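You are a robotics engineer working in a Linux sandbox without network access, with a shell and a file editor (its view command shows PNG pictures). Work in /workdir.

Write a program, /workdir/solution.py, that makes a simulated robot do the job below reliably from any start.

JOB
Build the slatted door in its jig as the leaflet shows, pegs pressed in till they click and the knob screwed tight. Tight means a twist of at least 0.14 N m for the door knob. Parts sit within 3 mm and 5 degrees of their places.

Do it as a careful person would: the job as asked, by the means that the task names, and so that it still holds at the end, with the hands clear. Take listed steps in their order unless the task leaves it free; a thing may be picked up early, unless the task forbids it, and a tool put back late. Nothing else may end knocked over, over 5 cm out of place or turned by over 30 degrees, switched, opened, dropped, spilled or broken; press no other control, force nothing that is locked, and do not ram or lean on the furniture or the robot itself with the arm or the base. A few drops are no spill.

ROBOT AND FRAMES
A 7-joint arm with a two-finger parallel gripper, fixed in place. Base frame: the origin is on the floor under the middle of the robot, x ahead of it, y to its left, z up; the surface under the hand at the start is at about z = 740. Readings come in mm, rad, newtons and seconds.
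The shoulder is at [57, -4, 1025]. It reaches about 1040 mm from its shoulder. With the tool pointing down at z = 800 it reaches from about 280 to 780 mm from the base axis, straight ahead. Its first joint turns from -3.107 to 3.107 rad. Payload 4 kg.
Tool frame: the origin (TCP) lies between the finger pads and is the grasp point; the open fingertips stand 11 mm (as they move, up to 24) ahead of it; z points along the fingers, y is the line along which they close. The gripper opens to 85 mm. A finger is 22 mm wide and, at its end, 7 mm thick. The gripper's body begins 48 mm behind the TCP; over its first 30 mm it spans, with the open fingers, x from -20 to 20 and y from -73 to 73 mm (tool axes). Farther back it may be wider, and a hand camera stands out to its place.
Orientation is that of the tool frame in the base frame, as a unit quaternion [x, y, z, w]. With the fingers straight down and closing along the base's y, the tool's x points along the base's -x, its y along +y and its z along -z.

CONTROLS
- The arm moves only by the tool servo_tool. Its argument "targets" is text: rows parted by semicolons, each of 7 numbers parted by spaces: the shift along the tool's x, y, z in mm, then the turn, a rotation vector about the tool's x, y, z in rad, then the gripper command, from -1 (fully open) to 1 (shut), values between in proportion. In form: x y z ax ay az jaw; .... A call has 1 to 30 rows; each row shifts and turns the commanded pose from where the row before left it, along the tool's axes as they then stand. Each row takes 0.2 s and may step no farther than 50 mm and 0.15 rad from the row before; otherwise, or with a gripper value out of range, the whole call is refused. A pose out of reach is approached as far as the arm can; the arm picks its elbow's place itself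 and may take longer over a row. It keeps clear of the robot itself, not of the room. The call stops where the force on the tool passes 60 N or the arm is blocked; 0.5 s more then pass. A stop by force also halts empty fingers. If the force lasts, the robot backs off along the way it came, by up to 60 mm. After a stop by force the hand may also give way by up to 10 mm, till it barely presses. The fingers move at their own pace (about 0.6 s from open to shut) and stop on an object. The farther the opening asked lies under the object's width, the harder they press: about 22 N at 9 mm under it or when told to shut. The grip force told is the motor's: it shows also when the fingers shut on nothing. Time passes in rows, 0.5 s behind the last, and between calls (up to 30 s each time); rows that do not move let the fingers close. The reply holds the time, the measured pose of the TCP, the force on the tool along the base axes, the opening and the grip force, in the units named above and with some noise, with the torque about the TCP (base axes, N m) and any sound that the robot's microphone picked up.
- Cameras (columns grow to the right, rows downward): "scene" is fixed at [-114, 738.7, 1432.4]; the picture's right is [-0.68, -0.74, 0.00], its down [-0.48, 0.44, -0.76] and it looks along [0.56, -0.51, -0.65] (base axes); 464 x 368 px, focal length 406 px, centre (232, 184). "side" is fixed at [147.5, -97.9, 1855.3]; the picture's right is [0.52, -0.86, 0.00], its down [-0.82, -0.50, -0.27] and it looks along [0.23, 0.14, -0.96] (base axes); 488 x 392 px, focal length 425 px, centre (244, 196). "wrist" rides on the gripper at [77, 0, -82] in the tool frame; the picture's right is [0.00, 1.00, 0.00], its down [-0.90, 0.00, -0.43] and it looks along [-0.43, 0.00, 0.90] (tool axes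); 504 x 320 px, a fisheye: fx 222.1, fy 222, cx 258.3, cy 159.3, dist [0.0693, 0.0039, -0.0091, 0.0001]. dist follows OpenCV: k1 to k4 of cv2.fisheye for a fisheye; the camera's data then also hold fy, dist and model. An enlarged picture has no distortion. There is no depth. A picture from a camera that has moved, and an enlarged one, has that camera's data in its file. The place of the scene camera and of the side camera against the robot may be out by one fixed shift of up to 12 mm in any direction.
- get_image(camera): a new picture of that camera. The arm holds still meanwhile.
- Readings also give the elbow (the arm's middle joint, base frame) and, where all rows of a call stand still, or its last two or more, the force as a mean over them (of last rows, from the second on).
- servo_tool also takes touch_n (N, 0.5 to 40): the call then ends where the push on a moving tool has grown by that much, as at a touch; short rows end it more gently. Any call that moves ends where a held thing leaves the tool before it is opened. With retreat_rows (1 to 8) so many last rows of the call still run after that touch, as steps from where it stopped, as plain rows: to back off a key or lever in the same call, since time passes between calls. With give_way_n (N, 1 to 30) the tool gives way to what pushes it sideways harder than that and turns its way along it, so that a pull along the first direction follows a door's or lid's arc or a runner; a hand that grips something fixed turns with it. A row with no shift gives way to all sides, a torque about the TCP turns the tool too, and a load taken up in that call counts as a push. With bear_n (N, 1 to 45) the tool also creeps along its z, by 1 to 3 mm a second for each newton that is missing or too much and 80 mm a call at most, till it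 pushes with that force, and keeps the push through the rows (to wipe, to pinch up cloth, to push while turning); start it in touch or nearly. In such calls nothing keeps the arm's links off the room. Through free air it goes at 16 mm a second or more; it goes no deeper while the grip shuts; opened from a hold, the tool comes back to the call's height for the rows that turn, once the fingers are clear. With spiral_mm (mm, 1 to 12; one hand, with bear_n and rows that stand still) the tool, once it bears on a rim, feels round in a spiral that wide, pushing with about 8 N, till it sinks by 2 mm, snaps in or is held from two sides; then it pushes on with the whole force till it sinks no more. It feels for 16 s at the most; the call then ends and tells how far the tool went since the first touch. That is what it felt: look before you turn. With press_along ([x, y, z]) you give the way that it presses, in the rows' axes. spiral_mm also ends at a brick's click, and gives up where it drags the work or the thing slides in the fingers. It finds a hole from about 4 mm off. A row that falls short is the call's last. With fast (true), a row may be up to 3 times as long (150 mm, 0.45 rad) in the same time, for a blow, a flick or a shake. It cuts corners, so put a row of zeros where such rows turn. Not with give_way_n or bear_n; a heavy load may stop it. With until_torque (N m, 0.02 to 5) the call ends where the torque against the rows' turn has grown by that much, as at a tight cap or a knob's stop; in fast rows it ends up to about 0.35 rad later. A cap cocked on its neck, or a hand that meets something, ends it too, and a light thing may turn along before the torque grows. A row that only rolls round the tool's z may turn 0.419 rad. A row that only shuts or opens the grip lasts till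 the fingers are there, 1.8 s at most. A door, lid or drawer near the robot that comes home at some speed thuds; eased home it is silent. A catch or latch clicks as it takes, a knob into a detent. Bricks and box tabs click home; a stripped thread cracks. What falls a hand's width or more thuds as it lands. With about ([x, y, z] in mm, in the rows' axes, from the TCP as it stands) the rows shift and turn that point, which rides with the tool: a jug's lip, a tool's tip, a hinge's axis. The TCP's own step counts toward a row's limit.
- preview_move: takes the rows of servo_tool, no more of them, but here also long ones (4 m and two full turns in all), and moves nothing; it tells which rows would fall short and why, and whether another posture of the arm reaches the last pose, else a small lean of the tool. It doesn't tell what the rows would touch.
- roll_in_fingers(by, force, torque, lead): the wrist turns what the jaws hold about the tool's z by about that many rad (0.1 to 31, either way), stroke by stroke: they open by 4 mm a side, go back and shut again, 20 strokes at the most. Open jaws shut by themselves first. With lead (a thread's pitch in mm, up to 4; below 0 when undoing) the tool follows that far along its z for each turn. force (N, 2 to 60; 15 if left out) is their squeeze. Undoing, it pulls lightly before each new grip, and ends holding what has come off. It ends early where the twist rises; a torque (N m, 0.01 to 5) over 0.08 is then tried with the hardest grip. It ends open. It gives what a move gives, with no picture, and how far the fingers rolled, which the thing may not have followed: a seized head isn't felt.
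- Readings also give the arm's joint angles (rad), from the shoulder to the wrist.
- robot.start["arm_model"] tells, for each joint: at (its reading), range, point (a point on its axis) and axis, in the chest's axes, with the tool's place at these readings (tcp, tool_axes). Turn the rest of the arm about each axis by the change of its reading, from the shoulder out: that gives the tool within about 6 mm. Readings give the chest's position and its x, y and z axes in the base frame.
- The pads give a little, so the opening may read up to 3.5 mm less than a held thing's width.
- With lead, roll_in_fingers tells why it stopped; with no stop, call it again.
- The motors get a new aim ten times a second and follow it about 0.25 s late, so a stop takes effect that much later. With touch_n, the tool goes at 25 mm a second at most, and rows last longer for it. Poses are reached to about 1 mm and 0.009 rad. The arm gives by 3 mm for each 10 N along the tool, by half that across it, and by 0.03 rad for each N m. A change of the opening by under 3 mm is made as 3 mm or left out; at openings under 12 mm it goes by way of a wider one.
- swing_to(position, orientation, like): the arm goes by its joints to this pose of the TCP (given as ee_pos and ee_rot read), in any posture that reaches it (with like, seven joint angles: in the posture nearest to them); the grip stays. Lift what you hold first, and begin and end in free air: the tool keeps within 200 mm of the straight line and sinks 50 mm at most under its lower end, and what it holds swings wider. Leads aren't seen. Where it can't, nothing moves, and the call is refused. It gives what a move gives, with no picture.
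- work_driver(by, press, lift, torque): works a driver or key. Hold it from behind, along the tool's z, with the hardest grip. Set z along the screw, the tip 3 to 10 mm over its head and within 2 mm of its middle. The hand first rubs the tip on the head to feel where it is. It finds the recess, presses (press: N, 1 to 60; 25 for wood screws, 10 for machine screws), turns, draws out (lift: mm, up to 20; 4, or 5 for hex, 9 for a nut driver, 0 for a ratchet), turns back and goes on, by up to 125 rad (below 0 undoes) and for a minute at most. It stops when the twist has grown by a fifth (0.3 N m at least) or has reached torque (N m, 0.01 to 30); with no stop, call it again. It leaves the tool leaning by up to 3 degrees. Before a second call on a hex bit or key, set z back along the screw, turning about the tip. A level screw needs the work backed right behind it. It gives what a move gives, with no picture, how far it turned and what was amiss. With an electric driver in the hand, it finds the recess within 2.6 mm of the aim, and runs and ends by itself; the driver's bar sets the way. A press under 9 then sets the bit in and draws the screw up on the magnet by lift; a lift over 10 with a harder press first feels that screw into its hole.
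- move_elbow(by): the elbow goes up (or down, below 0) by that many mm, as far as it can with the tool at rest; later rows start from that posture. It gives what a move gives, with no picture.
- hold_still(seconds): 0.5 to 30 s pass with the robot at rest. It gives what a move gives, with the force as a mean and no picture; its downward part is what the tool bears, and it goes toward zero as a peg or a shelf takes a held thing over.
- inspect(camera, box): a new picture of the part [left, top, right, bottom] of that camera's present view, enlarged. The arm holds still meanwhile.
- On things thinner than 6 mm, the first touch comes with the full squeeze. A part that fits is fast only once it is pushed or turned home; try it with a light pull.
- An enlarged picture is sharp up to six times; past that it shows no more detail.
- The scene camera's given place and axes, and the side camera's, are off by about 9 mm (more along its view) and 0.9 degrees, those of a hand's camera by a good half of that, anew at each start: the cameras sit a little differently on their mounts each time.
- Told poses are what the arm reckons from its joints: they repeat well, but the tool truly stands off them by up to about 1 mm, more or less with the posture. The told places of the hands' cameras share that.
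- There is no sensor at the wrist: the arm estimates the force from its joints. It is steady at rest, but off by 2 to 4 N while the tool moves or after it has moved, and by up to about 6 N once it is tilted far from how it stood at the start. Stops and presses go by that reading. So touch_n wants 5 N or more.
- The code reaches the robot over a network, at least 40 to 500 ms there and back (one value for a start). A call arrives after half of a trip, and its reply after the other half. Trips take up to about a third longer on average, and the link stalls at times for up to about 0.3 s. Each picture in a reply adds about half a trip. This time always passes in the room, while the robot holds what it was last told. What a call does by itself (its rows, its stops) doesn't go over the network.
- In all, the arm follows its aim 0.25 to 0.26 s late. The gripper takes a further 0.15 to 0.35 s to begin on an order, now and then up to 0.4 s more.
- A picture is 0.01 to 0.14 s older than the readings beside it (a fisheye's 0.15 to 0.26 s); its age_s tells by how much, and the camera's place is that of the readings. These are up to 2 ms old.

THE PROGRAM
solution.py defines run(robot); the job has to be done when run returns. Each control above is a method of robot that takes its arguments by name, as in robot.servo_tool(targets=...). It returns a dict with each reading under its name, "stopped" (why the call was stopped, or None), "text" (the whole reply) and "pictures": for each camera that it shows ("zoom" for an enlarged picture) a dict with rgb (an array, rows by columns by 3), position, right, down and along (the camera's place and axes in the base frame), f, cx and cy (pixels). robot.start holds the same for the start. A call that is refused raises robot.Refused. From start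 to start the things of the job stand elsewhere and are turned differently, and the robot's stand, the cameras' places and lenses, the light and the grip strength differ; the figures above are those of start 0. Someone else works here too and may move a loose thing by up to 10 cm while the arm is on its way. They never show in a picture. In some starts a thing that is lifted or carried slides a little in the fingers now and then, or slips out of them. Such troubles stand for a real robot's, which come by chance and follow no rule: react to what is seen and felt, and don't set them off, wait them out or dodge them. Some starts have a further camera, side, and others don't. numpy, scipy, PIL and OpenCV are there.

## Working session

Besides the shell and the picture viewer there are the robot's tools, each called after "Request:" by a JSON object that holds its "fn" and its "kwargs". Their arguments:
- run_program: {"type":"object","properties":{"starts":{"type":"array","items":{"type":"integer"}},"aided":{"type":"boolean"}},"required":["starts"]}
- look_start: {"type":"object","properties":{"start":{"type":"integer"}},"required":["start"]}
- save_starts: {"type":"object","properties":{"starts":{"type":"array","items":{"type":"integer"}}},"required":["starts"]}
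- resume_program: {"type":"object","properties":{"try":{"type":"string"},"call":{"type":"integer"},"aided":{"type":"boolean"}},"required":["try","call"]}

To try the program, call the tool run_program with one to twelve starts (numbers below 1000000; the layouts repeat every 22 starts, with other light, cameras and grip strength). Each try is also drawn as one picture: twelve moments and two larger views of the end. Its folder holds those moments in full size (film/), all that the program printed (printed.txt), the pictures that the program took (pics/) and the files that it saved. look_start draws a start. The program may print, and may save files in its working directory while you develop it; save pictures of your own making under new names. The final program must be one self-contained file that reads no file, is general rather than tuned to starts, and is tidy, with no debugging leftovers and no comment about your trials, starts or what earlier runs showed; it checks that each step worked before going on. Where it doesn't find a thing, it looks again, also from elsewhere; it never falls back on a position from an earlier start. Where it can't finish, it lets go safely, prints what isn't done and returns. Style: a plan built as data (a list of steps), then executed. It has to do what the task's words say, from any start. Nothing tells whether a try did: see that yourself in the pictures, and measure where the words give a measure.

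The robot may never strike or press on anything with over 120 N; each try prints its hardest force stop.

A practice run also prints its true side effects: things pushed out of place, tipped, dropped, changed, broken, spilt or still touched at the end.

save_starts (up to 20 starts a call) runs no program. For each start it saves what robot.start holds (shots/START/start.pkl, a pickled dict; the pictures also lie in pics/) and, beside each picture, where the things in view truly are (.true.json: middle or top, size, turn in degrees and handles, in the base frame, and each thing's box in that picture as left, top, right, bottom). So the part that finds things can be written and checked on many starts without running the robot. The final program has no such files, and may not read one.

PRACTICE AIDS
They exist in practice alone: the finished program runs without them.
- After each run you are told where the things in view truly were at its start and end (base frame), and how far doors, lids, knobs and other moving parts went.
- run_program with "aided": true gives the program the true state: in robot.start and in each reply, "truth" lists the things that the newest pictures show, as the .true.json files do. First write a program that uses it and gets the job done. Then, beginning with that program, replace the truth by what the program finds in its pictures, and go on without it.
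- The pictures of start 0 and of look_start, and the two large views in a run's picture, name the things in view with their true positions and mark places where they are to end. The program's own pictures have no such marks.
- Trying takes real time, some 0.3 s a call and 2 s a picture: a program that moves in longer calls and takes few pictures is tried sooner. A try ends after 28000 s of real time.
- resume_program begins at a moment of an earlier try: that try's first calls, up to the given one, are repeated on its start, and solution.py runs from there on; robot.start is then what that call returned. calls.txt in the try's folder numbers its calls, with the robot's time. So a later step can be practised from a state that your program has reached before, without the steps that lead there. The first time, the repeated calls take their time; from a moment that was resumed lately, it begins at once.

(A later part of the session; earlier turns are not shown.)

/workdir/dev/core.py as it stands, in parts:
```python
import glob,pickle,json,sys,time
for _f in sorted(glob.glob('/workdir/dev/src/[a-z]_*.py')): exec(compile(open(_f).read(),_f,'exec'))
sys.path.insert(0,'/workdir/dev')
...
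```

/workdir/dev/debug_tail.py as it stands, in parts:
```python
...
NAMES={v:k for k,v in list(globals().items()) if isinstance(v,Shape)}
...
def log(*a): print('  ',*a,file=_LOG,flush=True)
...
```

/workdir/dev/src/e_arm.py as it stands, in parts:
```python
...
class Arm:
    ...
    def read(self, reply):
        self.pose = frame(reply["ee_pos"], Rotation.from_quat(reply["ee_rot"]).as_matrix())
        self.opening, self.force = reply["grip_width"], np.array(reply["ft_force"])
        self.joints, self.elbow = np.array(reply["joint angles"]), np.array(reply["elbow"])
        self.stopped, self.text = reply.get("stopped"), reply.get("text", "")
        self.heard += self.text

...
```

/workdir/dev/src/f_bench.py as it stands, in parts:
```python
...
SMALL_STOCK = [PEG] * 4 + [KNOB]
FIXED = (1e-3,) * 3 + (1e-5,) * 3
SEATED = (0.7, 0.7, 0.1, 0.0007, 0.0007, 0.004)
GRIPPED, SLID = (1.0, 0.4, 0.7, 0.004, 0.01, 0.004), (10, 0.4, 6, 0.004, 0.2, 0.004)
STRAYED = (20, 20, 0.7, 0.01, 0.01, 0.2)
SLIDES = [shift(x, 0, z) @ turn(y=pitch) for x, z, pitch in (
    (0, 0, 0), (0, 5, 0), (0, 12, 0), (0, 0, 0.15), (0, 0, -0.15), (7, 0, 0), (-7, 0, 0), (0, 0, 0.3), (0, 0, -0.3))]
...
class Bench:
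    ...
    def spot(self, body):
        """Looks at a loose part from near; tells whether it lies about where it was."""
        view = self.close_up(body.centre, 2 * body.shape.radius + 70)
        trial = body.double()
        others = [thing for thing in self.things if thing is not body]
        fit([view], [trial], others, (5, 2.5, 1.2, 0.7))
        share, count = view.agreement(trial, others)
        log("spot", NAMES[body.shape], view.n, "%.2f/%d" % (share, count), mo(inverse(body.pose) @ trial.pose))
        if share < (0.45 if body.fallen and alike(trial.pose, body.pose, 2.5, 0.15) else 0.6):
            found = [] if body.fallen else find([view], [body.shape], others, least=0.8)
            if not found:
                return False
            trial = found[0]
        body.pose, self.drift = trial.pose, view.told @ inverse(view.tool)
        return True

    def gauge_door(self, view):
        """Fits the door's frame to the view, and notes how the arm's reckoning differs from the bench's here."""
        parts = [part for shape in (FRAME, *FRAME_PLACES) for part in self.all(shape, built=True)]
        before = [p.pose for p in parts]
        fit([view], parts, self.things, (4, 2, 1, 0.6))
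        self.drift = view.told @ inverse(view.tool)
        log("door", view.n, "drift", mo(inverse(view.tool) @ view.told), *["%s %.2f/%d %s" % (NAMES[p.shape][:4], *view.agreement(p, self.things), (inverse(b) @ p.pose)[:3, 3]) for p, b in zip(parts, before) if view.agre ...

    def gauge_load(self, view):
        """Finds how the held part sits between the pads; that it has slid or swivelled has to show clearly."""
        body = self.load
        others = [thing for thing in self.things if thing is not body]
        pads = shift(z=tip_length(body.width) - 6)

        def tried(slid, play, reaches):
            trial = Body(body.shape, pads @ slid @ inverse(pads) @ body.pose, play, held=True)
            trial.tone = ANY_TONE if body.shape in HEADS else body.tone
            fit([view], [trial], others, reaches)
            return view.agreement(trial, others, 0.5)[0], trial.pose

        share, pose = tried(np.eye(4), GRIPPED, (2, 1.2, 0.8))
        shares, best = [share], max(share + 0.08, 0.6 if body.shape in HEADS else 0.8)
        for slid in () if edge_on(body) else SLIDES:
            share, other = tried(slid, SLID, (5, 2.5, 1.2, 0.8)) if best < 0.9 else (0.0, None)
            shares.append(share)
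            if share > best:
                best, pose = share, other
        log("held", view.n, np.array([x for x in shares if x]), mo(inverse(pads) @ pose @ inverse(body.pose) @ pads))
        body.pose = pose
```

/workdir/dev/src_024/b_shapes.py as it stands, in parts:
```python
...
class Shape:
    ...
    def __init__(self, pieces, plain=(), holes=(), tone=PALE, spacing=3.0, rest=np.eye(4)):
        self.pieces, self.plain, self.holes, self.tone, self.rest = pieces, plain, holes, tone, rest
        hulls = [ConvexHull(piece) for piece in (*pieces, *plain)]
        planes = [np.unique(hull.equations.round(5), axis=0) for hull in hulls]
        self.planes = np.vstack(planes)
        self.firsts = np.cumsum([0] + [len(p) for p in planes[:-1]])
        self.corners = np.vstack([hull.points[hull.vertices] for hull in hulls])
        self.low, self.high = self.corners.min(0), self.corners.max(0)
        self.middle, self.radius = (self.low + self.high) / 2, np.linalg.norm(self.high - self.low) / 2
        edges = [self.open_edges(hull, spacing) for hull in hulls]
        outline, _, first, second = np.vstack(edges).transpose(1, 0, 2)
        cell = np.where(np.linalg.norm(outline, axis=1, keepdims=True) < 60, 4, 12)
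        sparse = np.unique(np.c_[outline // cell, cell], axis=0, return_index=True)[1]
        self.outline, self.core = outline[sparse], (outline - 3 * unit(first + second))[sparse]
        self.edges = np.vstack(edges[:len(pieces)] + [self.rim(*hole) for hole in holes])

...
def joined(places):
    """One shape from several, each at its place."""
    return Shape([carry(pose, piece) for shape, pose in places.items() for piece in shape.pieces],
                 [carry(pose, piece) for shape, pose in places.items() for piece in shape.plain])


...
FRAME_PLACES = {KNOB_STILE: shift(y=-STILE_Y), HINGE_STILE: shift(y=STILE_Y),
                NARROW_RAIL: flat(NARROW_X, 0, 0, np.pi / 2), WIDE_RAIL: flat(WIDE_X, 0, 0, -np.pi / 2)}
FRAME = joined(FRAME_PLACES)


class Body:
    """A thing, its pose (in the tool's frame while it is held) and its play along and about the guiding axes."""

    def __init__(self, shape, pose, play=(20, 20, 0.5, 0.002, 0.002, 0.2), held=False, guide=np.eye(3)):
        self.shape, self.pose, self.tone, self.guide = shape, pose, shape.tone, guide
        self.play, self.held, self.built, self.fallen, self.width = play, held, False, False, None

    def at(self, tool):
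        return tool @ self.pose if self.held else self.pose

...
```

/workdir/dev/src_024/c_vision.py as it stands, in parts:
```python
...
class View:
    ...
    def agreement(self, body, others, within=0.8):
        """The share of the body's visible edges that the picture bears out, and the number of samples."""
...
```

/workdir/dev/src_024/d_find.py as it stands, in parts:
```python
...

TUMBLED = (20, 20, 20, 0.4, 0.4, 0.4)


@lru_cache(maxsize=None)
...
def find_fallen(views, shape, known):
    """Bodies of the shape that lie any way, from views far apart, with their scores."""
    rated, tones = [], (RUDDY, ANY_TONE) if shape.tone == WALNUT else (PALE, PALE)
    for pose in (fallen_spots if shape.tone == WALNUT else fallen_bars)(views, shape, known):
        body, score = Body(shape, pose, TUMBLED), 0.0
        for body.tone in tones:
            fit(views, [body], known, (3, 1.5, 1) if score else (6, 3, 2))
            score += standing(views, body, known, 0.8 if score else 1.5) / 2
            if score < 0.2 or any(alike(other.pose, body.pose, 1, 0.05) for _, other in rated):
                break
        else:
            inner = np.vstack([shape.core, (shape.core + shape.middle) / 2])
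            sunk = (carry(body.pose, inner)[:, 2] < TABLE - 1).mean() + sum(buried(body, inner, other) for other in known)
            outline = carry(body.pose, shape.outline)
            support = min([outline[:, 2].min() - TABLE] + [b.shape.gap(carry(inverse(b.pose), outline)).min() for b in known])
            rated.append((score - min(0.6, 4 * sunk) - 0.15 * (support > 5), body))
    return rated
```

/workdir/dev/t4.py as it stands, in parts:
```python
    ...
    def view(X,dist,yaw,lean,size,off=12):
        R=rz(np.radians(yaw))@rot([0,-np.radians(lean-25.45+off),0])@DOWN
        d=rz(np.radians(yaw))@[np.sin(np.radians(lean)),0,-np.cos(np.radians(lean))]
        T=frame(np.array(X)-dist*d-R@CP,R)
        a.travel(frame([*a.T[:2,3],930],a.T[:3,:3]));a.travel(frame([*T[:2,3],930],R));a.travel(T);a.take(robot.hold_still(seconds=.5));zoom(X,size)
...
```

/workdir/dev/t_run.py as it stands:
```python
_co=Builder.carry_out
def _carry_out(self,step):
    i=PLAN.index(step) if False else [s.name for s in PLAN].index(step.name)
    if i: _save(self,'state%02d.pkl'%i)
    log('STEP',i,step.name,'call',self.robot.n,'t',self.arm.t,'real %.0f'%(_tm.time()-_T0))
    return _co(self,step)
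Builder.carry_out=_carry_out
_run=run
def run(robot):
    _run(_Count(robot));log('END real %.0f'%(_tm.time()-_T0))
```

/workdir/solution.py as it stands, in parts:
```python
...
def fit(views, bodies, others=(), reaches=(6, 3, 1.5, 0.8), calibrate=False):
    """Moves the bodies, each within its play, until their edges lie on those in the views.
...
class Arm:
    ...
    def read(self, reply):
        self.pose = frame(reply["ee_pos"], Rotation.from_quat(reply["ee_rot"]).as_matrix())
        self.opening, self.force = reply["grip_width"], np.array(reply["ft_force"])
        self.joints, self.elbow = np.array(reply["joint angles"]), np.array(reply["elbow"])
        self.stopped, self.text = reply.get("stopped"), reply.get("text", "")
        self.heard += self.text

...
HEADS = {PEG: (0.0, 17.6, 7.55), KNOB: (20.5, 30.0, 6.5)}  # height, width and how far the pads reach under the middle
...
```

```bash
cd /workdir; for f in runs/02[34]*/log.txt; do awk -v f=${f:5:11} '/ down /{d=$0} /proud/{ if ($4>=19) print f, d, $0}' $f; done | cut -c1-150; sed -n 313,330p runs/024_start29/log.txt | grep -v "confirm" | cut -c1-200
```

```text
023_start1/    down [-2.4  0.  -0.2] [-0.1 0.6 22.9 | 2 0 4] None    proud 22.9 short 23.5
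023_start10    down [ 0.7 -3.3  0.8] [0.6 -0.0 23.5 | -0 1 -1] None    proud 23.7 short 23.5
023_start11    down [-2.5  2.8 -1.5] [-0.6 0.1 23.4 | 1 5 4] None    proud 23.9 short 23.5
023_start12    down [0.  1.  0.3] [-0.1 0.4 23.0 | 2 3 1] None    proud 23.1 short 23.5
023_start13    down [-1.4 -0.2  1.6] [0.5 0.3 23.5 | 0 2 2] None    proud 23.5 short 23.5
023_start15    down [ 0.8 -1.2  0.3] [-0.1 0.2 24.2 | 2 1 -5] None    proud 24.1 short 23.5
023_start16    down [ 0.1 -3.3 -1.7] [0.4 0.2 22.9 | -4 7 0] None    proud 23.5 short 23.5
023_start17    down [4.6 0.8 2.3] [-0.6 0.6 24.2 | 3 5 -1] None    proud 24.3 short 23.5
023_start5/    down [0.  0.1 0.5] [-0.1 1.8 23.8 | -79 3 -1] None    proud 24.4 short 31
023_start5/    down [-2.8  1.1  6. ] [0.5 1.0 23.7 | -74 2 -2] None    proud 25.1 short 31
023_start6/    down [-1.9 -0.1  1.1] [0.1 -0.2 23.6 | -5 3 4] None    proud 23.9 short 23.5
023_start9/    down [ 1.4 -1.7  3. ] [0.9 1.3 22.6 | -74 1 3] None    proud 23.1 short 31
023_start9/    down [ 1.2 -1.6 -1.4] [0.6 -0.1 23.0 | 3 -4 -1] None    proud 23.3 short 23.5
024_start18    down [-1.5  1.5 -0.5] [0.4 0.4 23.9 | -3 1 4] None    proud 24.1 short 23.5
024_start22    down [ 0.6 -0.3  2.2] [0.5 -0.0 23.8 | 2 -3 5] None    proud 24.0 short 23.5
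024_start24    down [ 2.2 -2.6  2.3] [-0.6 0.3 24.2 | 1 2 -1] None    proud 24.3 short 23.5
024_start25    down [-1.6 -0.2 -0.2] [-0.6 0.3 22.9 | 1 4 3] None    proud 23.6 short 23.5
024_start26    down [1.  0.7 2.7] [0.2 1.5 23.6 | -79 5 -1] None    proud 24.3 short 31
024_start26    down [-0.2  1.1  4.5] [0.1 2.0 23.6 | -82 1 0] None    proud 24.3 short 31
024_start29    down [-1.2 -3.1  3.9] [0.2 2.5 23.4 | -84 -1 2] None    proud 23.8 short 31
024_start29    down [-2.2 -2.   1. ] [-0.8 0.1 26.0 | -1 9 3] None    proud 26.9 short 23.5
024_start29    down [-1.1 -2.2 -0.1] [-1.0 -0.1 26.2 | 0 7 5] None    proud 27.0 short 23.5
024_start29    down [ 1.2  0.5 -1.4] [-0.5 0.5 24.0 | -2 -3 -1] None    proud 24.4 short 23.5
024_start30    down [ 2.   0.  -2.2] [0.1 0.1 23.3 | 1 5 0] None    proud 23.7 short 23.5
024_start38    down [-0.4 -2.8  2.3] [-0.3 0.3 23.4 | -1 6 2] None    proud 24.4 short 23.5
024_start41    down [-0.5 -1.8  6.8] [0.4 1.4 23.9 | -76 -2 3] None    proud 24.2 short 31
   spot SLAT 93 1.00/150 [-0.7 -0.5 -0.1 | 0 0 -0]
   choice 7.9 [ 6.   7.  23.5] stance [702.99  -0.55 793.57   0.04  -0.16   3.4 ] q [-0.57  1.07  0.    0.93 -0.05  0.99  0.3 ]
   gripped 6.0 err [0.2 -0.2 -0.0 | 2 5 6] [ 0.1 -0.1  0.1]
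   TRUTH before SLAT d [ 0.4 -0.3 -0.1] yaw 91.0 -180 tilt 50 40
   held 94 [0.45] [-0.0 -0.3 0.1 | -1 0 1]
   door 94 drift [-0.0 -0.1 -0.2 | 0 0 -1] FRAM 0.91/421 [ 0.05 -0.06  0.01]
   down [ 1.2  0.5 -1.4] [-0.5 0.5 24.0 | -2 -3 -1] None
   TRUTH before SLAT d [ 0.2  0.  -1.4] yaw 93.0 -180 tilt 48 40
   held 95 [0.72] [0.0 -0.0 -0.2 | 1 0 -5]
   proud 24.4 short 23.5
   door 96 drift [0.0 -0.2 -0.5 | -1 -1 -0] FRAM 0.87/395 [-0.31  0.05  0.01]
   check 96 0.95 [-0.0 0.0 -1.0 | 6 -8 0]
   TRUTH placed SLAT d [ 0.4 -0.5  0.2] yaw 90.0 -180 tilt 50 40
   misfit 1.6
   spot STRIP 97 0.94/178 [1.5 -0.0 -0.1 | -0 0 -1]
   choice 11.4 [24.  7.  0.] stance [507.76  -0.52 766.28   0.    -0.     1.63] q [-0.52  0.81  0.    1.63 -0.    0.7  -1.51]
   gripped 24.0 err [0.3 -0.2 0.1 | -5 -0 -2] [-0.9 -1.   0. ]
DROPPED STRIP 0.23 [ 532. -219.  836.]
```

```bash
cd /workdir; python3 - <<'E'
def sub(f,a,b,n=1):
    p='/workdir/dev/src/'+f;s=open(p).read();assert s.count(a)==n,(f,a,s.count(a));open(p,'w').write(s.replace(a,b))
sub('f_bench.py','(0.45 if body.fallen and','(0.35 if body.fallen and')
sub('b_shapes.py','self.pieces, self.plain, self.holes, self.tone, self.rest = pieces, plain, holes, tone, rest','self.pieces, self.plain, self.tone, self.rest = pieces, plain, tone, rest')
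sub('f_bench.py','''FIXED = (1e-3,) * 3 + (1e-5,) * 3
SEATED = (0.7, 0.7, 0.1, 0.0007, 0.0007, 0.004)
GRIPPED, SLID = (1.0, 0.4, 0.7, 0.004, 0.01, 0.004), (10, 0.4, 6, 0.004, 0.2, 0.004)
STRAYED = (20, 20, 0.7, 0.01, 0.01, 0.2)
''','')
sub('d_find.py','''TUMBLED = (20, 20, 20, 0.4, 0.4, 0.4)

''','')
sub('b_shapes.py','''FRAME = joined(FRAME_PLACES)

''','''FRAME = joined(FRAME_PLACES)

# How freely a fit may move a body: along three axes and about them.
FIXED = (1e-3, 1e-3, 1e-3, 1e-5, 1e-5, 1e-5)
SEATED = (0.7, 0.7, 0.1, 0.0007, 0.0007, 0.004)
RESTING = (20, 20, 0.5, 0.002, 0.002, 0.2)
STRAYED = (20, 20, 0.7, 0.01, 0.01, 0.2)
TUMBLED = (20, 20, 20, 0.4, 0.4, 0.4)
GRIPPED = (1.0, 0.4, 0.7, 0.004, 0.01, 0.004)
SLID = (10, 0.4, 6, 0.004, 0.2, 0.004)

''')
sub('b_shapes.py','play=(20, 20, 0.5, 0.002, 0.002, 0.2), held','play=RESTING, held')
sub('d_find.py','''        for body.tone in tones:
            fit(views''','''        for tone in tones:
            body.tone = tone
            fit(views''')
sub('f_bench.py','''        before = [p.pose for p in parts]
''','''        before = [p.pose for p in parts]  # dev
''')
sub('f_bench.py','''        shares, best = [share], max(share + 0.08, 0.6 if body.shape in HEADS else 0.8)
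''','''        best = max(share + 0.08, 0.6 if body.shape in HEADS else 0.8)
        shares = [share]  # dev
''')
sub('f_bench.py','''            shares.append(share)
''','''            shares.append(share)  # dev
''')
E
cat > dev/final.sh <<'E'
#!/bin/sh
cd /workdir && cat dev/src/[a-z]_*.py | grep -v '^ *log(' | grep -v '# dev$' > solution.py && python3 -m py_compile solution.py && python3 dev/lint.py solution.py; wc -l solution.py
E
chmod +x dev/final.sh; dev/final.sh; grep -n "log(\|NAMES\|\.n\b" solution.py; awk 'length>125' solution.py | wc -l; dev/build.sh dev/debug_tail.py dev/t_run.py; cat dev/t_run.py | tail -5
```

```text
undefined {}
unused ['_', 'run']
attrs never read ['doubted', 'force']
spot unused locals {'count'}
look unused locals {'step'}
join unused locals {'step'}
longest 133
1836 solution.py
337:            ratio = np.log(cv2.GaussianBlur(self.rgb, (0, 0), 0.7) + 4) @ np.float32((1, -1, 0))
11
1943 solution.py
    return _co(self,step)
Builder.carry_out=_carry_out
_run=run
def run(robot):
    _run(_Count(robot));log('END real %.0f'%(_tm.time()-_T0))
```

```bash
cd /workdir; python3 - <<'E'
def sub(f,a,b,n=1):
    p='/workdir/dev/src/'+f;s=open(p).read();assert s.count(a)==n,(f,a,s.count(a));open(p,'w').write(s.replace(a,b))
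sub('f_bench.py','''        share, count = view.agreement(trial, others)
        log("spot", NAMES[body.shape], view.n, "%.2f/%d" % (share, count),''','''        share = view.agreement(trial, others)[0]
        log("spot", NAMES[body.shape], view.n, "%.2f/%d" % view.agreement(trial, others),''')
sub('e_arm.py','''        self.opening, self.force = reply["grip_width"], np.array(reply["ft_force"])
''','''        self.opening = reply["grip_width"]
        self.force = np.array(reply["ft_force"])  # dev
''')
E
dev/final.sh; dev/build.sh dev/debug_tail.py dev/t_run.py
```

```text
undefined {}
unused ['_', 'run']
attrs never read ['doubted']
look unused locals {'step'}
join unused locals {'step'}
longest 133
1836 solution.py
1944 solution.py
```

Request:
{"fn": "run_program", "kwargs": {"starts": [20,21,40,44,45,46,47,48,49,50,51]}}

```text
start 20: the program ran to its end; ended at 1493 s after 529 calls; force stops 0; side effects: none; picture: runs/027_start20/film.png
truly, at the start (base frame, mm): knob stile middle [231.0, 435.0, 760.0], turned 49.0 degrees; hinge stile middle [223.0, 563.0, 760.0], turned 46.0 degrees; narrow door rail middle [116.0, 585.0, 755.0], turned -43.0 degrees; wide door rail middle [66.0, 630.0, 755.0], turned -45.0 degrees; door slat middle [634.0, 253.0, 762.0], turned 163.0 degrees; door slat middle [666.0, 237.0, 762.0], turned -135.0 degrees; door slat middle [697.0, 222.0, 762.0], turned -135.0 degrees; door slat middle [728.0, 206.0, 762.0], turned -135.0 degrees; door slat middle [760.0, 191.0, 762.0], turned -135.0 degrees; door slat middle [791.0, 175.0, 762.0], turned -135.0 degrees; door slat middle [823.0, 160.0, 762.0], turned -135.0 degrees; cover strip middle [485.0, 61.0, 745.0], turned -34.0 degrees; cover strip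 middle [617.0, 77.0, 745.0], turned -35.0 degrees; walnut peg middle [44.0, 713.0, 747.0], turned 23.0 degrees; walnut peg middle [59.0, 812.0, 748.0], turned -89.0 degrees; walnut peg middle [450.0, 545.0, 747.0], turned -147.0 degrees
truly, at the end (base frame, mm): knob stile middle [354.0, 277.0, 772.0], turned -45.0 degrees; hinge stile middle [479.0, 402.0, 772.0], turned -45.0 degrees; narrow door rail middle [330.0, 424.0, 767.0], turned -45.0 degrees; wide door rail middle [498.0, 256.0, 767.0], turned -45.0 degrees; door slat middle [357.0, 396.0, 769.0], turned 135.0 degrees; door slat middle [375.0, 378.0, 769.0], turned 135.0 degrees; door slat middle [393.0, 360.0, 769.0], turned 135.0 degrees; door slat middle [412.0, 341.0, 769.0], turned 135.0 degrees; door slat middle [431.0, 323.0, 769.0], turned 135.0 degrees; door slat middle [449.0, 305.0, 769.0], turned 135.0 degrees; door slat middle [467.0, 286.0, 769.0], turned 135.0 degrees; cover strip middle [467.0, 396.0, 787.0], turned -45.0 degrees; cover strip middle [358.0, 287.0, 787.0], turned 135.0 degrees; walnut peg middle [391.0, 485.0, 774.0], turned 33.0 degrees; walnut peg middle [559.0, 318.0, 774.0], turned -83.0 degrees; walnut peg middle [268.0, 362.0, 774.0], turned 62.0 degrees
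lay the narrow rail: the arm stopped short (stopped in row 8: the held thing left the tool; the commanded pose is now the measured one)
lay the wide rail: the arm stopped short (stopped in row 13: the held thing left the tool; the commanded pose is now the measured one)
lay the wide rail: the part was not where it had been
press in peg 2: the arm stopped short (stopped in row 5: the held thing left the tool; the commanded pose is now the measured one)
press in peg 2: the arm stopped short (stopped in row 9: the held thing left the tool; the commanded pose is now the measured one)
The door is built.

start 21: the program ran to its end; ended at 1119 s after 438 calls; force stops 0; side effects: none; picture: runs/027_start21/film.png
truly, at the start (base frame, mm): knob stile middle [441.0, 72.0, 761.0], turned 5.0 degrees; hinge stile middle [460.0, 153.0, 760.0], turned -2.0 degrees; narrow door rail middle [433.0, 222.0, 755.0], turned -90.0 degrees; wide door rail middle [445.0, 294.0, 755.0], turned 92.0 degrees; door slat middle [505.0, -367.0, 762.0], turned -180.0 degrees; door slat middle [503.0, -402.0, 762.0], turned -180.0 degrees; door slat middle [502.0, -437.0, 762.0], turned -180.0 degrees; door slat middle [500.0, -472.0, 762.0], turned -180.0 degrees; door slat middle [499.0, -507.0, 762.0], turned -180.0 degrees; door slat middle [497.0, -542.0, 762.0], turned -180.0 degrees; door slat middle [495.0, -577.0, 762.0], turned -180.0 degrees; cover strip middle [380.0, -483.0, 745.0], turned -92.0 degrees; cover strip middle [312.0, -402.0, 745.0], turned 81.0 degrees; walnut peg middle [841.0, 273.0, 748.0], turned 13.0 degrees; walnut peg middle [761.0, 58.0, 747.0], turned 44.0 degrees; walnut peg middle [692.0, 65.0, 747.0], turned 47.0 degrees
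truly, at the end (base frame, mm): knob stile middle [396.0, -155.0, 772.0], turned -90.0 degrees; hinge stile middle [573.0, -154.0, 772.0], turned -90.0 degrees; narrow door rail middle [483.0, -34.0, 767.0], turned -90.0 degrees; wide door rail middle [483.0, -271.0, 767.0], turned 90.0 degrees; door slat middle [483.0, -72.0, 769.0], turned 90.0 degrees; door slat middle [483.0, -98.0, 769.0], turned 90.0 degrees; door slat middle [483.0, -124.0, 769.0], turned 90.0 degrees; door slat middle [483.0, -150.0, 769.0], turned 90.0 degrees; door slat middle [483.0, -176.0, 769.0], turned 90.0 degrees; door slat middle [483.0, -202.0, 769.0], turned 90.0 degrees; door slat middle [483.0, -228.0, 769.0], turned 90.0 degrees; cover strip middle [406.0, -150.0, 787.0], turned 90.0 degrees; cover strip middle [560.0, -149.0, 787.0], turned 90.0 degrees; walnut peg middle [397.0, -271.0, 774.0], turned 136.0 degrees; walnut peg middle [570.0, -33.0, 774.0], turned -108.0 degrees; walnut peg middle [570.0, -270.0, 774.0], turned -99.0 degrees
The door is built.

start 40: the program ran to its end; ended at 1093 s after 442 calls; force stops 0; side effects: none; picture: runs/027_start40/film.png
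truly, at the start (base frame, mm): knob stile middle [412.0, 80.0, 760.0], turned 0.0 degrees; hinge stile middle [476.0, 192.0, 760.0], turned -1.0 degrees; narrow door rail middle [433.0, 272.0, 755.0], turned -90.0 degrees; wide door rail middle [451.0, 416.0, 755.0], turned -37.0 degrees; door slat middle [512.0, -315.0, 762.0], turned -107.0 degrees; door slat middle [509.0, -350.0, 762.0], turned -107.0 degrees; door slat middle [506.0, -385.0, 762.0], turned -94.0 degrees; door slat middle [503.0, -420.0, 762.0], turned -94.0 degrees; door slat middle [500.0, -454.0, 762.0], turned -141.0 degrees; door slat middle [497.0, -489.0, 762.0], turned -157.0 degrees; door slat middle [494.0, -524.0, 762.0], turned -157.0 degrees; cover strip middle [430.0, -629.0, 745.0], turned -148.0 degrees; cover strip middle [337.0, -373.0, 745.0], turned 102.0 degrees; walnut peg middle [700.0, 71.0, 747.0], turned 48.0 degrees; walnut peg middle [747.0, 140.0, 747.0], turned 142.0 degrees; walnut peg middle [637.0, -6.0, 747.0], turned -13.0 degrees
truly, at the end (base frame, mm): knob stile middle [396.0, -105.0, 772.0], turned -90.0 degrees; hinge stile middle [573.0, -105.0, 772.0], turned -90.0 degrees; narrow door rail middle [483.0, 16.0, 767.0], turned -90.0 degrees; wide door rail middle [483.0, -221.0, 767.0], turned -90.0 degrees; door slat middle [483.0, -22.0, 769.0], turned 90.0 degrees; door slat middle [483.0, -48.0, 769.0], turned 90.0 degrees; door slat middle [483.0, -74.0, 769.0], turned 90.0 degrees; door slat middle [483.0, -100.0, 769.0], turned 90.0 degrees; door slat middle [483.0, -126.0, 769.0], turned 90.0 degrees; door slat middle [483.0, -152.0, 769.0], turned 90.0 degrees; door slat middle [483.0, -178.0, 769.0], turned 90.0 degrees; cover strip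 middle [406.0, -100.0, 787.0], turned 90.0 degrees; cover strip middle [560.0, -100.0, 787.0], turned 90.0 degrees; walnut peg middle [396.0, 16.0, 774.0], turned -11.0 degrees; walnut peg middle [397.0, -221.0, 774.0], turned -116.0 degrees; walnut peg middle [570.0, -221.0, 774.0], turned -137.0 degrees
The door is built.

start 44: the program ran to its end; ended at 1389 s after 472 calls; force stops 0; side effects: none; picture: runs/027_start44/film.png
truly, at the start (base frame, mm): knob stile middle [430.0, 265.0, 761.0], turned -3.0 degrees; hinge stile middle [410.0, 340.0, 760.0], turned -2.0 degrees; narrow door rail middle [359.0, 413.0, 755.0], turned -91.0 degrees; wide door rail middle [374.0, 535.0, 755.0], turned -118.0 degrees; door slat middle [630.0, -135.0, 762.0], turned -92.0 degrees; door slat middle [630.0, -170.0, 762.0], turned -92.0 degrees; door slat middle [631.0, -205.0, 762.0], turned -89.0 degrees; door slat middle [632.0, -240.0, 762.0], turned -89.0 degrees; door slat middle [632.0, -275.0, 762.0], turned -89.0 degrees; door slat middle [633.0, -310.0, 762.0], turned -89.0 degrees; door slat middle [633.0, -345.0, 762.0], turned -90.0 degrees; cover strip middle [335.0, -232.0, 745.0], turned -86.0 degrees; cover strip middle [407.0, -256.0, 745.0], turned -84.0 degrees; walnut peg middle [706.0, 504.0, 747.0], turned 60.0 degrees; walnut peg middle [683.0, 550.0, 747.0], turned -8.0 degrees; walnut peg middle [648.0, 373.0, 747.0], turned -135.0 degrees
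truly, at the end (base frame, mm): knob stile middle [346.0, 45.0, 772.0], turned -90.0 degrees; hinge stile middle [523.0, 45.0, 772.0], turned -90.0 degrees; narrow door rail middle [433.0, 166.0, 767.0], turned 90.0 degrees; wide door rail middle [433.0, -70.0, 767.0], turned -90.0 degrees; door slat middle [433.0, 128.0, 769.0], turned 90.0 degrees; door slat middle [434.0, 102.0, 769.0], turned 90.0 degrees; door slat middle [434.0, 76.0, 769.0], turned 90.0 degrees; door slat middle [433.0, 50.0, 769.0], turned 90.0 degrees; door slat middle [433.0, 24.0, 769.0], turned 90.0 degrees; door slat middle [433.0, -2.0, 769.0], turned 90.0 degrees; door slat middle [433.0, -28.0, 769.0], turned 90.0 degrees; cover strip middle [510.0, 50.0, 787.0], turned -90.0 degrees; cover strip middle [356.0, 51.0, 787.0], turned 90.0 degrees; walnut peg middle [346.0, 166.0, 774.0], turned 12.0 degrees; walnut peg middle [346.0, -71.0, 774.0], turned -26.0 degrees; walnut peg middle [520.0, -71.0, 774.0], turned 93.0 degrees
press in peg 4: the fingers did not close on the part
The door is built.

start 45: the program ran to its end; ended at 1056 s after 422 calls; force stops 0; side effects: none; picture: runs/027_start45/film.png
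truly, at the start (base frame, mm): knob stile middle [437.0, 93.0, 760.0], turned 178.0 degrees; hinge stile middle [411.0, 203.0, 760.0], turned 0.0 degrees; narrow door rail middle [362.0, 292.0, 755.0], turned -102.0 degrees; wide door rail middle [381.0, 409.0, 755.0], turned -79.0 degrees; door slat middle [497.0, -341.0, 762.0], turned -141.0 degrees; door slat middle [505.0, -375.0, 762.0], turned -141.0 degrees; door slat middle [513.0, -409.0, 762.0], turned -138.0 degrees; door slat middle [520.0, -443.0, 762.0], turned -138.0 degrees; door slat middle [528.0, -477.0, 762.0], turned -138.0 degrees; door slat middle [536.0, -512.0, 762.0], turned -138.0 degrees; door slat middle [544.0, -546.0, 762.0], turned -140.0 degrees; cover strip middle [360.0, -400.0, 745.0], turned -110.0 degrees; cover strip middle [260.0, -349.0, 745.0], turned 73.0 degrees; walnut peg middle [594.0, 186.0, 747.0], turned 136.0 degrees; walnut peg middle [593.0, 221.0, 747.0], turned 135.0 degrees; walnut peg middle [652.0, 389.0, 747.0], turned 157.0 degrees
truly, at the end (base frame, mm): knob stile middle [346.0, -105.0, 772.0], turned -90.0 degrees; hinge stile middle [523.0, -105.0, 772.0], turned -90.0 degrees; narrow door rail middle [433.0, 16.0, 767.0], turned -90.0 degrees; wide door rail middle [433.0, -221.0, 767.0], turned 90.0 degrees; door slat middle [433.0, -22.0, 769.0], turned 90.0 degrees; door slat middle [433.0, -48.0, 769.0], turned 90.0 degrees; door slat middle [433.0, -74.0, 769.0], turned 90.0 degrees; door slat middle [434.0, -100.0, 769.0], turned 90.0 degrees; door slat middle [434.0, -126.0, 769.0], turned 90.0 degrees; door slat middle [433.0, -152.0, 769.0], turned 90.0 degrees; door slat middle [433.0, -178.0, 769.0], turned 90.0 degrees; cover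 strip middle [356.0, -101.0, 787.0], turned -90.0 degrees; cover strip middle [510.0, -100.0, 787.0], turned 90.0 degrees; walnut peg middle [520.0, 16.0, 774.0], turned 77.0 degrees; walnut peg middle [346.0, -221.0, 774.0], turned -2.0 degrees; walnut peg middle [520.0, -221.0, 774.0], turned 102.0 degrees
put in slat 1: the part did not go in as it was held
The door is built.

start 46: the program ran to its end; ended at 1010 s after 405 calls; force stops 0; side effects: none; picture: runs/027_start46/film.png
truly, at the start (base frame, mm): knob stile middle [461.0, 115.0, 761.0], turned -3.0 degrees; hinge stile middle [457.0, 206.0, 759.0], turned -179.0 degrees; narrow door rail middle [423.0, 279.0, 755.0], turned -91.0 degrees; wide door rail middle [432.0, 376.0, 755.0], turned 74.0 degrees; door slat middle [577.0, -346.0, 762.0], turned -140.0 degrees; door slat middle [588.0, -379.0, 762.0], turned -140.0 degrees; door slat middle [598.0, -413.0, 762.0], turned -140.0 degrees; door slat middle [608.0, -446.0, 762.0], turned -140.0 degrees; door slat middle [619.0, -479.0, 762.0], turned -140.0 degrees; door slat middle [629.0, -513.0, 762.0], turned -140.0 degrees; door slat middle [639.0, -546.0, 762.0], turned -140.0 degrees; cover strip middle [381.0, -440.0, 745.0], turned -83.0 degrees; cover strip middle [443.0, -430.0, 745.0], turned -83.0 degrees; walnut peg middle [796.0, 214.0, 747.0], turned 26.0 degrees; walnut peg middle [681.0, 3.0, 747.0], turned -112.0 degrees; walnut peg middle [724.0, 84.0, 747.0], turned 125.0 degrees
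truly, at the end (base frame, mm): knob stile middle [396.0, -104.0, 772.0], turned -90.0 degrees; hinge stile middle [573.0, -105.0, 771.0], turned -90.0 degrees; narrow door rail middle [483.0, 16.0, 767.0], turned -90.0 degrees; wide door rail middle [483.0, -220.0, 767.0], turned 90.0 degrees; door slat middle [483.0, -22.0, 769.0], turned 90.0 degrees; door slat middle [483.0, -48.0, 769.0], turned 90.0 degrees; door slat middle [483.0, -74.0, 769.0], turned 90.0 degrees; door slat middle [483.0, -100.0, 769.0], turned 90.0 degrees; door slat middle [483.0, -126.0, 769.0], turned 90.0 degrees; door slat middle [483.0, -152.0, 769.0], turned 90.0 degrees; door slat middle [483.0, -178.0, 769.0], turned 90.0 degrees; cover strip middle [560.0, -100.0, 787.0], turned -90.0 degrees; cover strip middle [406.0, -99.0, 787.0], turned -90.0 degrees; walnut peg middle [570.0, -221.0, 774.0], turned 103.0 degrees; walnut peg middle [396.0, 17.0, 774.0], turned -11.0 degrees; walnut peg middle [397.0, -220.0, 774.0], turned -92.0 degrees
The door is built.

start 47: the program ran to its end; ended at 1170 s after 457 calls; force stops 0; side effects: none; picture: runs/027_start47/film.png
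truly, at the start (base frame, mm): knob stile middle [490.0, 175.0, 761.0], turned -4.0 degrees; hinge stile middle [473.0, 251.0, 760.0], turned 0.0 degrees; narrow door rail middle [424.0, 322.0, 755.0], turned -88.0 degrees; wide door rail middle [480.0, 483.0, 755.0], turned 111.0 degrees; door slat middle [610.0, -296.0, 762.0], turned -158.0 degrees; door slat middle [611.0, -331.0, 762.0], turned -158.0 degrees; door slat middle [611.0, -366.0, 762.0], turned -157.0 degrees; door slat middle [611.0, -401.0, 762.0], turned -157.0 degrees; door slat middle [612.0, -436.0, 762.0], turned -157.0 degrees; door slat middle [612.0, -471.0, 762.0], turned -157.0 degrees; door slat middle [613.0, -506.0, 762.0], turned -157.0 degrees; cover strip middle [335.0, -480.0, 745.0], turned 108.0 degrees; cover strip middle [308.0, -265.0, 745.0], turned -96.0 degrees; walnut peg middle [747.0, 372.0, 747.0], turned -2.0 degrees; walnut peg middle [666.0, 295.0, 747.0], turned 69.0 degrees; walnut peg middle [648.0, 458.0, 747.0], turned 31.0 degrees
truly, at the end (base frame, mm): knob stile middle [396.0, -54.0, 772.0], turned -90.0 degrees; hinge stile middle [573.0, -55.0, 772.0], turned -90.0 degrees; narrow door rail middle [483.0, 66.0, 767.0], turned 90.0 degrees; wide door rail middle [483.0, -171.0, 767.0], turned 90.0 degrees; door slat middle [483.0, 28.0, 769.0], turned 90.0 degrees; door slat middle [483.0, 2.0, 769.0], turned 90.0 degrees; door slat middle [483.0, -24.0, 769.0], turned 90.0 degrees; door slat middle [483.0, -50.0, 769.0], turned 90.0 degrees; door slat middle [483.0, -76.0, 769.0], turned 90.0 degrees; door slat middle [483.0, -102.0, 769.0], turned 90.0 degrees; door slat middle [483.0, -128.0, 769.0], turned 90.0 degrees; cover strip middle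 [406.0, -49.0, 787.0], turned 90.0 degrees; cover strip middle [560.0, -50.0, 787.0], turned -90.0 degrees; walnut peg middle [396.0, -170.0, 774.0], turned -65.0 degrees; walnut peg middle [396.0, 67.0, 774.0], turned -41.0 degrees; walnut peg middle [570.0, 66.0, 774.0], turned -71.0 degrees
lay the wide rail: the arm stopped short (stopped in row 7: the held thing left the tool; the commanded pose is now the measured one)
pin on the knob side's cover strip: the arm stopped short (stopped in row 10: the held thing left the tool; the commanded pose is now the measured one)
The door is built.

start 48: the program ran to its end; ended at 1128 s after 418 calls; force stops 0; side effects: none; picture: runs/027_start48/film.png
truly, at the start (base frame, mm): knob stile middle [548.0, 123.0, 761.0], turned -3.0 degrees; hinge stile middle [473.0, 201.0, 760.0], turned 0.0 degrees; narrow door rail middle [409.0, 298.0, 755.0], turned -88.0 degrees; wide door rail middle [438.0, 376.0, 755.0], turned -87.0 degrees; door slat middle [552.0, -316.0, 762.0], turned -158.0 degrees; door slat middle [554.0, -351.0, 762.0], turned -158.0 degrees; door slat middle [557.0, -385.0, 762.0], turned -157.0 degrees; door slat middle [560.0, -420.0, 762.0], turned -157.0 degrees; door slat middle [562.0, -455.0, 762.0], turned -157.0 degrees; door slat middle [565.0, -490.0, 762.0], turned -157.0 degrees; door slat middle [568.0, -525.0, 762.0], turned -157.0 degrees; cover strip middle [581.0, -614.0, 745.0], turned 5.0 degrees; cover strip middle [440.0, -450.0, 745.0], turned 92.0 degrees; walnut peg middle [586.0, 451.0, 747.0], turned 131.0 degrees; walnut peg middle [624.0, 421.0, 747.0], turned 147.0 degrees; walnut peg middle [786.0, 279.0, 747.0], turned -94.0 degrees
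truly, at the end (base frame, mm): knob stile middle [396.0, -105.0, 772.0], turned -90.0 degrees; hinge stile middle [573.0, -105.0, 772.0], turned -90.0 degrees; narrow door rail middle [483.0, 16.0, 767.0], turned -90.0 degrees; wide door rail middle [483.0, -221.0, 767.0], turned 90.0 degrees; door slat middle [483.0, -22.0, 769.0], turned 90.0 degrees; door slat middle [483.0, -48.0, 769.0], turned 90.0 degrees; door slat middle [483.0, -74.0, 769.0], turned 90.0 degrees; door slat middle [483.0, -100.0, 769.0], turned 90.0 degrees; door slat middle [483.0, -126.0, 769.0], turned 90.0 degrees; door slat middle [483.0, -152.0, 769.0], turned 90.0 degrees; door slat middle [483.0, -178.0, 769.0], turned 90.0 degrees; cover strip middle [406.0, -99.0, 787.0], turned 90.0 degrees; cover strip middle [560.0, -100.0, 787.0], turned -90.0 degrees; walnut peg middle [396.0, 16.0, 774.0], turned 12.0 degrees; walnut peg middle [570.0, 16.0, 774.0], turned -49.0 degrees; walnut peg middle [570.0, -221.0, 774.0], turned -88.0 degrees
The door is built.

start 49: the program ran to its end; ended at 1214 s after 466 calls; force stops 0; side effects: none; picture: runs/027_start49/film.png
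truly, at the start (base frame, mm): knob stile middle [473.0, 222.0, 761.0], turned 0.0 degrees; hinge stile middle [527.0, 291.0, 760.0], turned -2.0 degrees; narrow door rail middle [418.0, 372.0, 755.0], turned -86.0 degrees; wide door rail middle [401.0, 466.0, 755.0], turned 82.0 degrees; door slat middle [506.0, -260.0, 762.0], turned -180.0 degrees; door slat middle [514.0, -294.0, 762.0], turned -180.0 degrees; door slat middle [522.0, -328.0, 762.0], turned -180.0 degrees; door slat middle [530.0, -362.0, 762.0], turned -180.0 degrees; door slat middle [538.0, -396.0, 762.0], turned -180.0 degrees; door slat middle [546.0, -430.0, 762.0], turned -180.0 degrees; door slat middle [554.0, -464.0, 762.0], turned -180.0 degrees; cover strip middle [310.0, -70.0, 745.0], turned 75.0 degrees; cover strip middle [335.0, -350.0, 745.0], turned 100.0 degrees; walnut peg middle [488.0, 173.0, 747.0], turned 62.0 degrees; walnut peg middle [768.0, 337.0, 747.0], turned 26.0 degrees; walnut peg middle [713.0, 533.0, 747.0], turned 148.0 degrees
truly, at the end (base frame, mm): knob stile middle [396.0, -5.0, 772.0], turned -90.0 degrees; hinge stile middle [573.0, -5.0, 771.0], turned -90.0 degrees; narrow door rail middle [483.0, 116.0, 767.0], turned 90.0 degrees; wide door rail middle [483.0, -121.0, 767.0], turned 90.0 degrees; door slat middle [483.0, 78.0, 769.0], turned 90.0 degrees; door slat middle [483.0, 52.0, 769.0], turned 90.0 degrees; door slat middle [483.0, 26.0, 769.0], turned 90.0 degrees; door slat middle [483.0, 0.0, 769.0], turned 90.0 degrees; door slat middle [483.0, -26.0, 769.0], turned 90.0 degrees; door slat middle [483.0, -52.0, 769.0], turned 90.0 degrees; door slat middle [483.0, -78.0, 769.0], turned 90.0 degrees; cover strip middle [560.0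, 0.0, 787.0], turned 90.0 degrees; cover strip middle [406.0, 1.0, 787.0], turned 90.0 degrees; walnut peg middle [570.0, -121.0, 774.0], turned -93.0 degrees; walnut peg middle [395.0, 116.0, 774.0], turned 11.0 degrees; walnut peg middle [396.0, -121.0, 774.0], turned -76.0 degrees
lay the narrow rail: the arm stopped short (stopped in row 11: the held thing left the tool; the commanded pose is now the measured one)
The door is built.

start 50: the program ran to its end; ended at 1125 s after 427 calls; force stops 0; side effects: none; picture: runs/027_start50/film.png
truly, at the start (base frame, mm): knob stile middle [403.0, 231.0, 761.0], turned -2.0 degrees; hinge stile middle [423.0, 301.0, 760.0], turned 0.0 degrees; narrow door rail middle [376.0, 363.0, 755.0], turned -91.0 degrees; wide door rail middle [460.0, 555.0, 755.0], turned -89.0 degrees; door slat middle [529.0, -208.0, 762.0], turned -180.0 degrees; door slat middle [525.0, -243.0, 762.0], turned -180.0 degrees; door slat middle [521.0, -278.0, 762.0], turned -180.0 degrees; door slat middle [517.0, -313.0, 762.0], turned -180.0 degrees; door slat middle [513.0, -347.0, 762.0], turned -180.0 degrees; door slat middle [509.0, -382.0, 762.0], turned -180.0 degrees; door slat middle [505.0, -417.0, 762.0], turned -180.0 degrees; cover strip middle [331.0, -289.0, 745.0], turned -105.0 degrees; cover strip middle [532.0, -486.0, 745.0], turned 180.0 degrees; walnut peg middle [428.0, 463.0, 747.0], turned 149.0 degrees; walnut peg middle [662.0, 389.0, 747.0], turned -96.0 degrees; walnut peg middle [313.0, 512.0, 747.0], turned -105.0 degrees
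truly, at the end (base frame, mm): knob stile middle [346.0, -5.0, 772.0], turned -90.0 degrees; hinge stile middle [523.0, -5.0, 772.0], turned -90.0 degrees; narrow door rail middle [433.0, 116.0, 767.0], turned -90.0 degrees; wide door rail middle [433.0, -121.0, 767.0], turned 90.0 degrees; door slat middle [434.0, 78.0, 769.0], turned 90.0 degrees; door slat middle [434.0, 52.0, 769.0], turned 90.0 degrees; door slat middle [433.0, 26.0, 769.0], turned 90.0 degrees; door slat middle [433.0, 0.0, 769.0], turned 90.0 degrees; door slat middle [433.0, -26.0, 769.0], turned 90.0 degrees; door slat middle [434.0, -52.0, 769.0], turned 90.0 degrees; door slat middle [433.0, -78.0, 769.0], turned 90.0 degrees; cover strip middle [510.0, 0.0, 787.0], turned -90.0 degrees; cover strip middle [356.0, 0.0, 787.0], turned -90.0 degrees; walnut peg middle [520.0, 116.0, 774.0], turned -79.0 degrees; walnut peg middle [347.0, -121.0, 774.0], turned 34.0 degrees; walnut peg middle [346.0, 116.0, 774.0], turned -11.0 degrees
The door is built.

start 51: the program ran to its end; ended at 1060 s after 421 calls; force stops 0; side effects: none; picture: runs/027_start51/film.png
truly, at the start (base frame, mm): knob stile middle [577.0, 259.0, 761.0], turned 0.0 degrees; hinge stile middle [526.0, 329.0, 760.0], turned -1.0 degrees; narrow door rail middle [527.0, 397.0, 755.0], turned -88.0 degrees; wide door rail middle [519.0, 495.0, 755.0], turned -84.0 degrees; door slat middle [722.0, -168.0, 762.0], turned -76.0 degrees; door slat middle [711.0, -202.0, 762.0], turned -76.0 degrees; door slat middle [701.0, -235.0, 762.0], turned -76.0 degrees; door slat middle [691.0, -269.0, 762.0], turned -76.0 degrees; door slat middle [680.0, -302.0, 762.0], turned -76.0 degrees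; door slat middle [670.0, -335.0, 762.0], turned -76.0 degrees; door slat middle [659.0, -369.0, 762.0], turned -73.0 degrees; cover strip middle [634.0, -488.0, 745.0], turned 5.0 degrees; cover strip middle [501.0, -251.0, 745.0], turned -116.0 degrees; walnut peg middle [627.0, 612.0, 747.0], turned 76.0 degrees; walnut peg middle [743.0, 195.0, 748.0], turned 3.0 degrees; walnut peg middle [809.0, 424.0, 747.0], turned 36.0 degrees
truly, at the end (base frame, mm): knob stile middle [496.0, 45.0, 772.0], turned -90.0 degrees; hinge stile middle [673.0, 45.0, 771.0], turned -90.0 degrees; narrow door rail middle [583.0, 166.0, 767.0], turned -90.0 degrees; wide door rail middle [583.0, -71.0, 767.0], turned -90.0 degrees; door slat middle [583.0, 50.0, 769.0], turned 90.0 degrees; door slat middle [583.0, 128.0, 769.0], turned 90.0 degrees; door slat middle [583.0, 102.0, 769.0], turned 90.0 degrees; door slat middle [583.0, 76.0, 769.0], turned 90.0 degrees; door slat middle [583.0, 24.0, 769.0], turned 90.0 degrees; door slat middle [583.0, -2.0, 769.0], turned 90.0 degrees; door slat middle [584.0, -28.0, 769.0], turned 90.0 degrees; cover strip middle [506.0, 50.0, 787.0], turned -90.0 degrees; cover strip middle [660.0, 50.0, 787.0], turned -90.0 degrees; walnut peg middle [496.0, 166.0, 774.0], turned -48.0 degrees; walnut peg middle [670.0, -71.0, 774.0], turned 99.0 degrees; walnut peg middle [670.0, 166.0, 774.0], turned -78.0 degrees
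press in peg 4: the arm stopped short (stopped in row 14: the held thing left the tool; the commanded pose is now the measured one)
The door is built.
```

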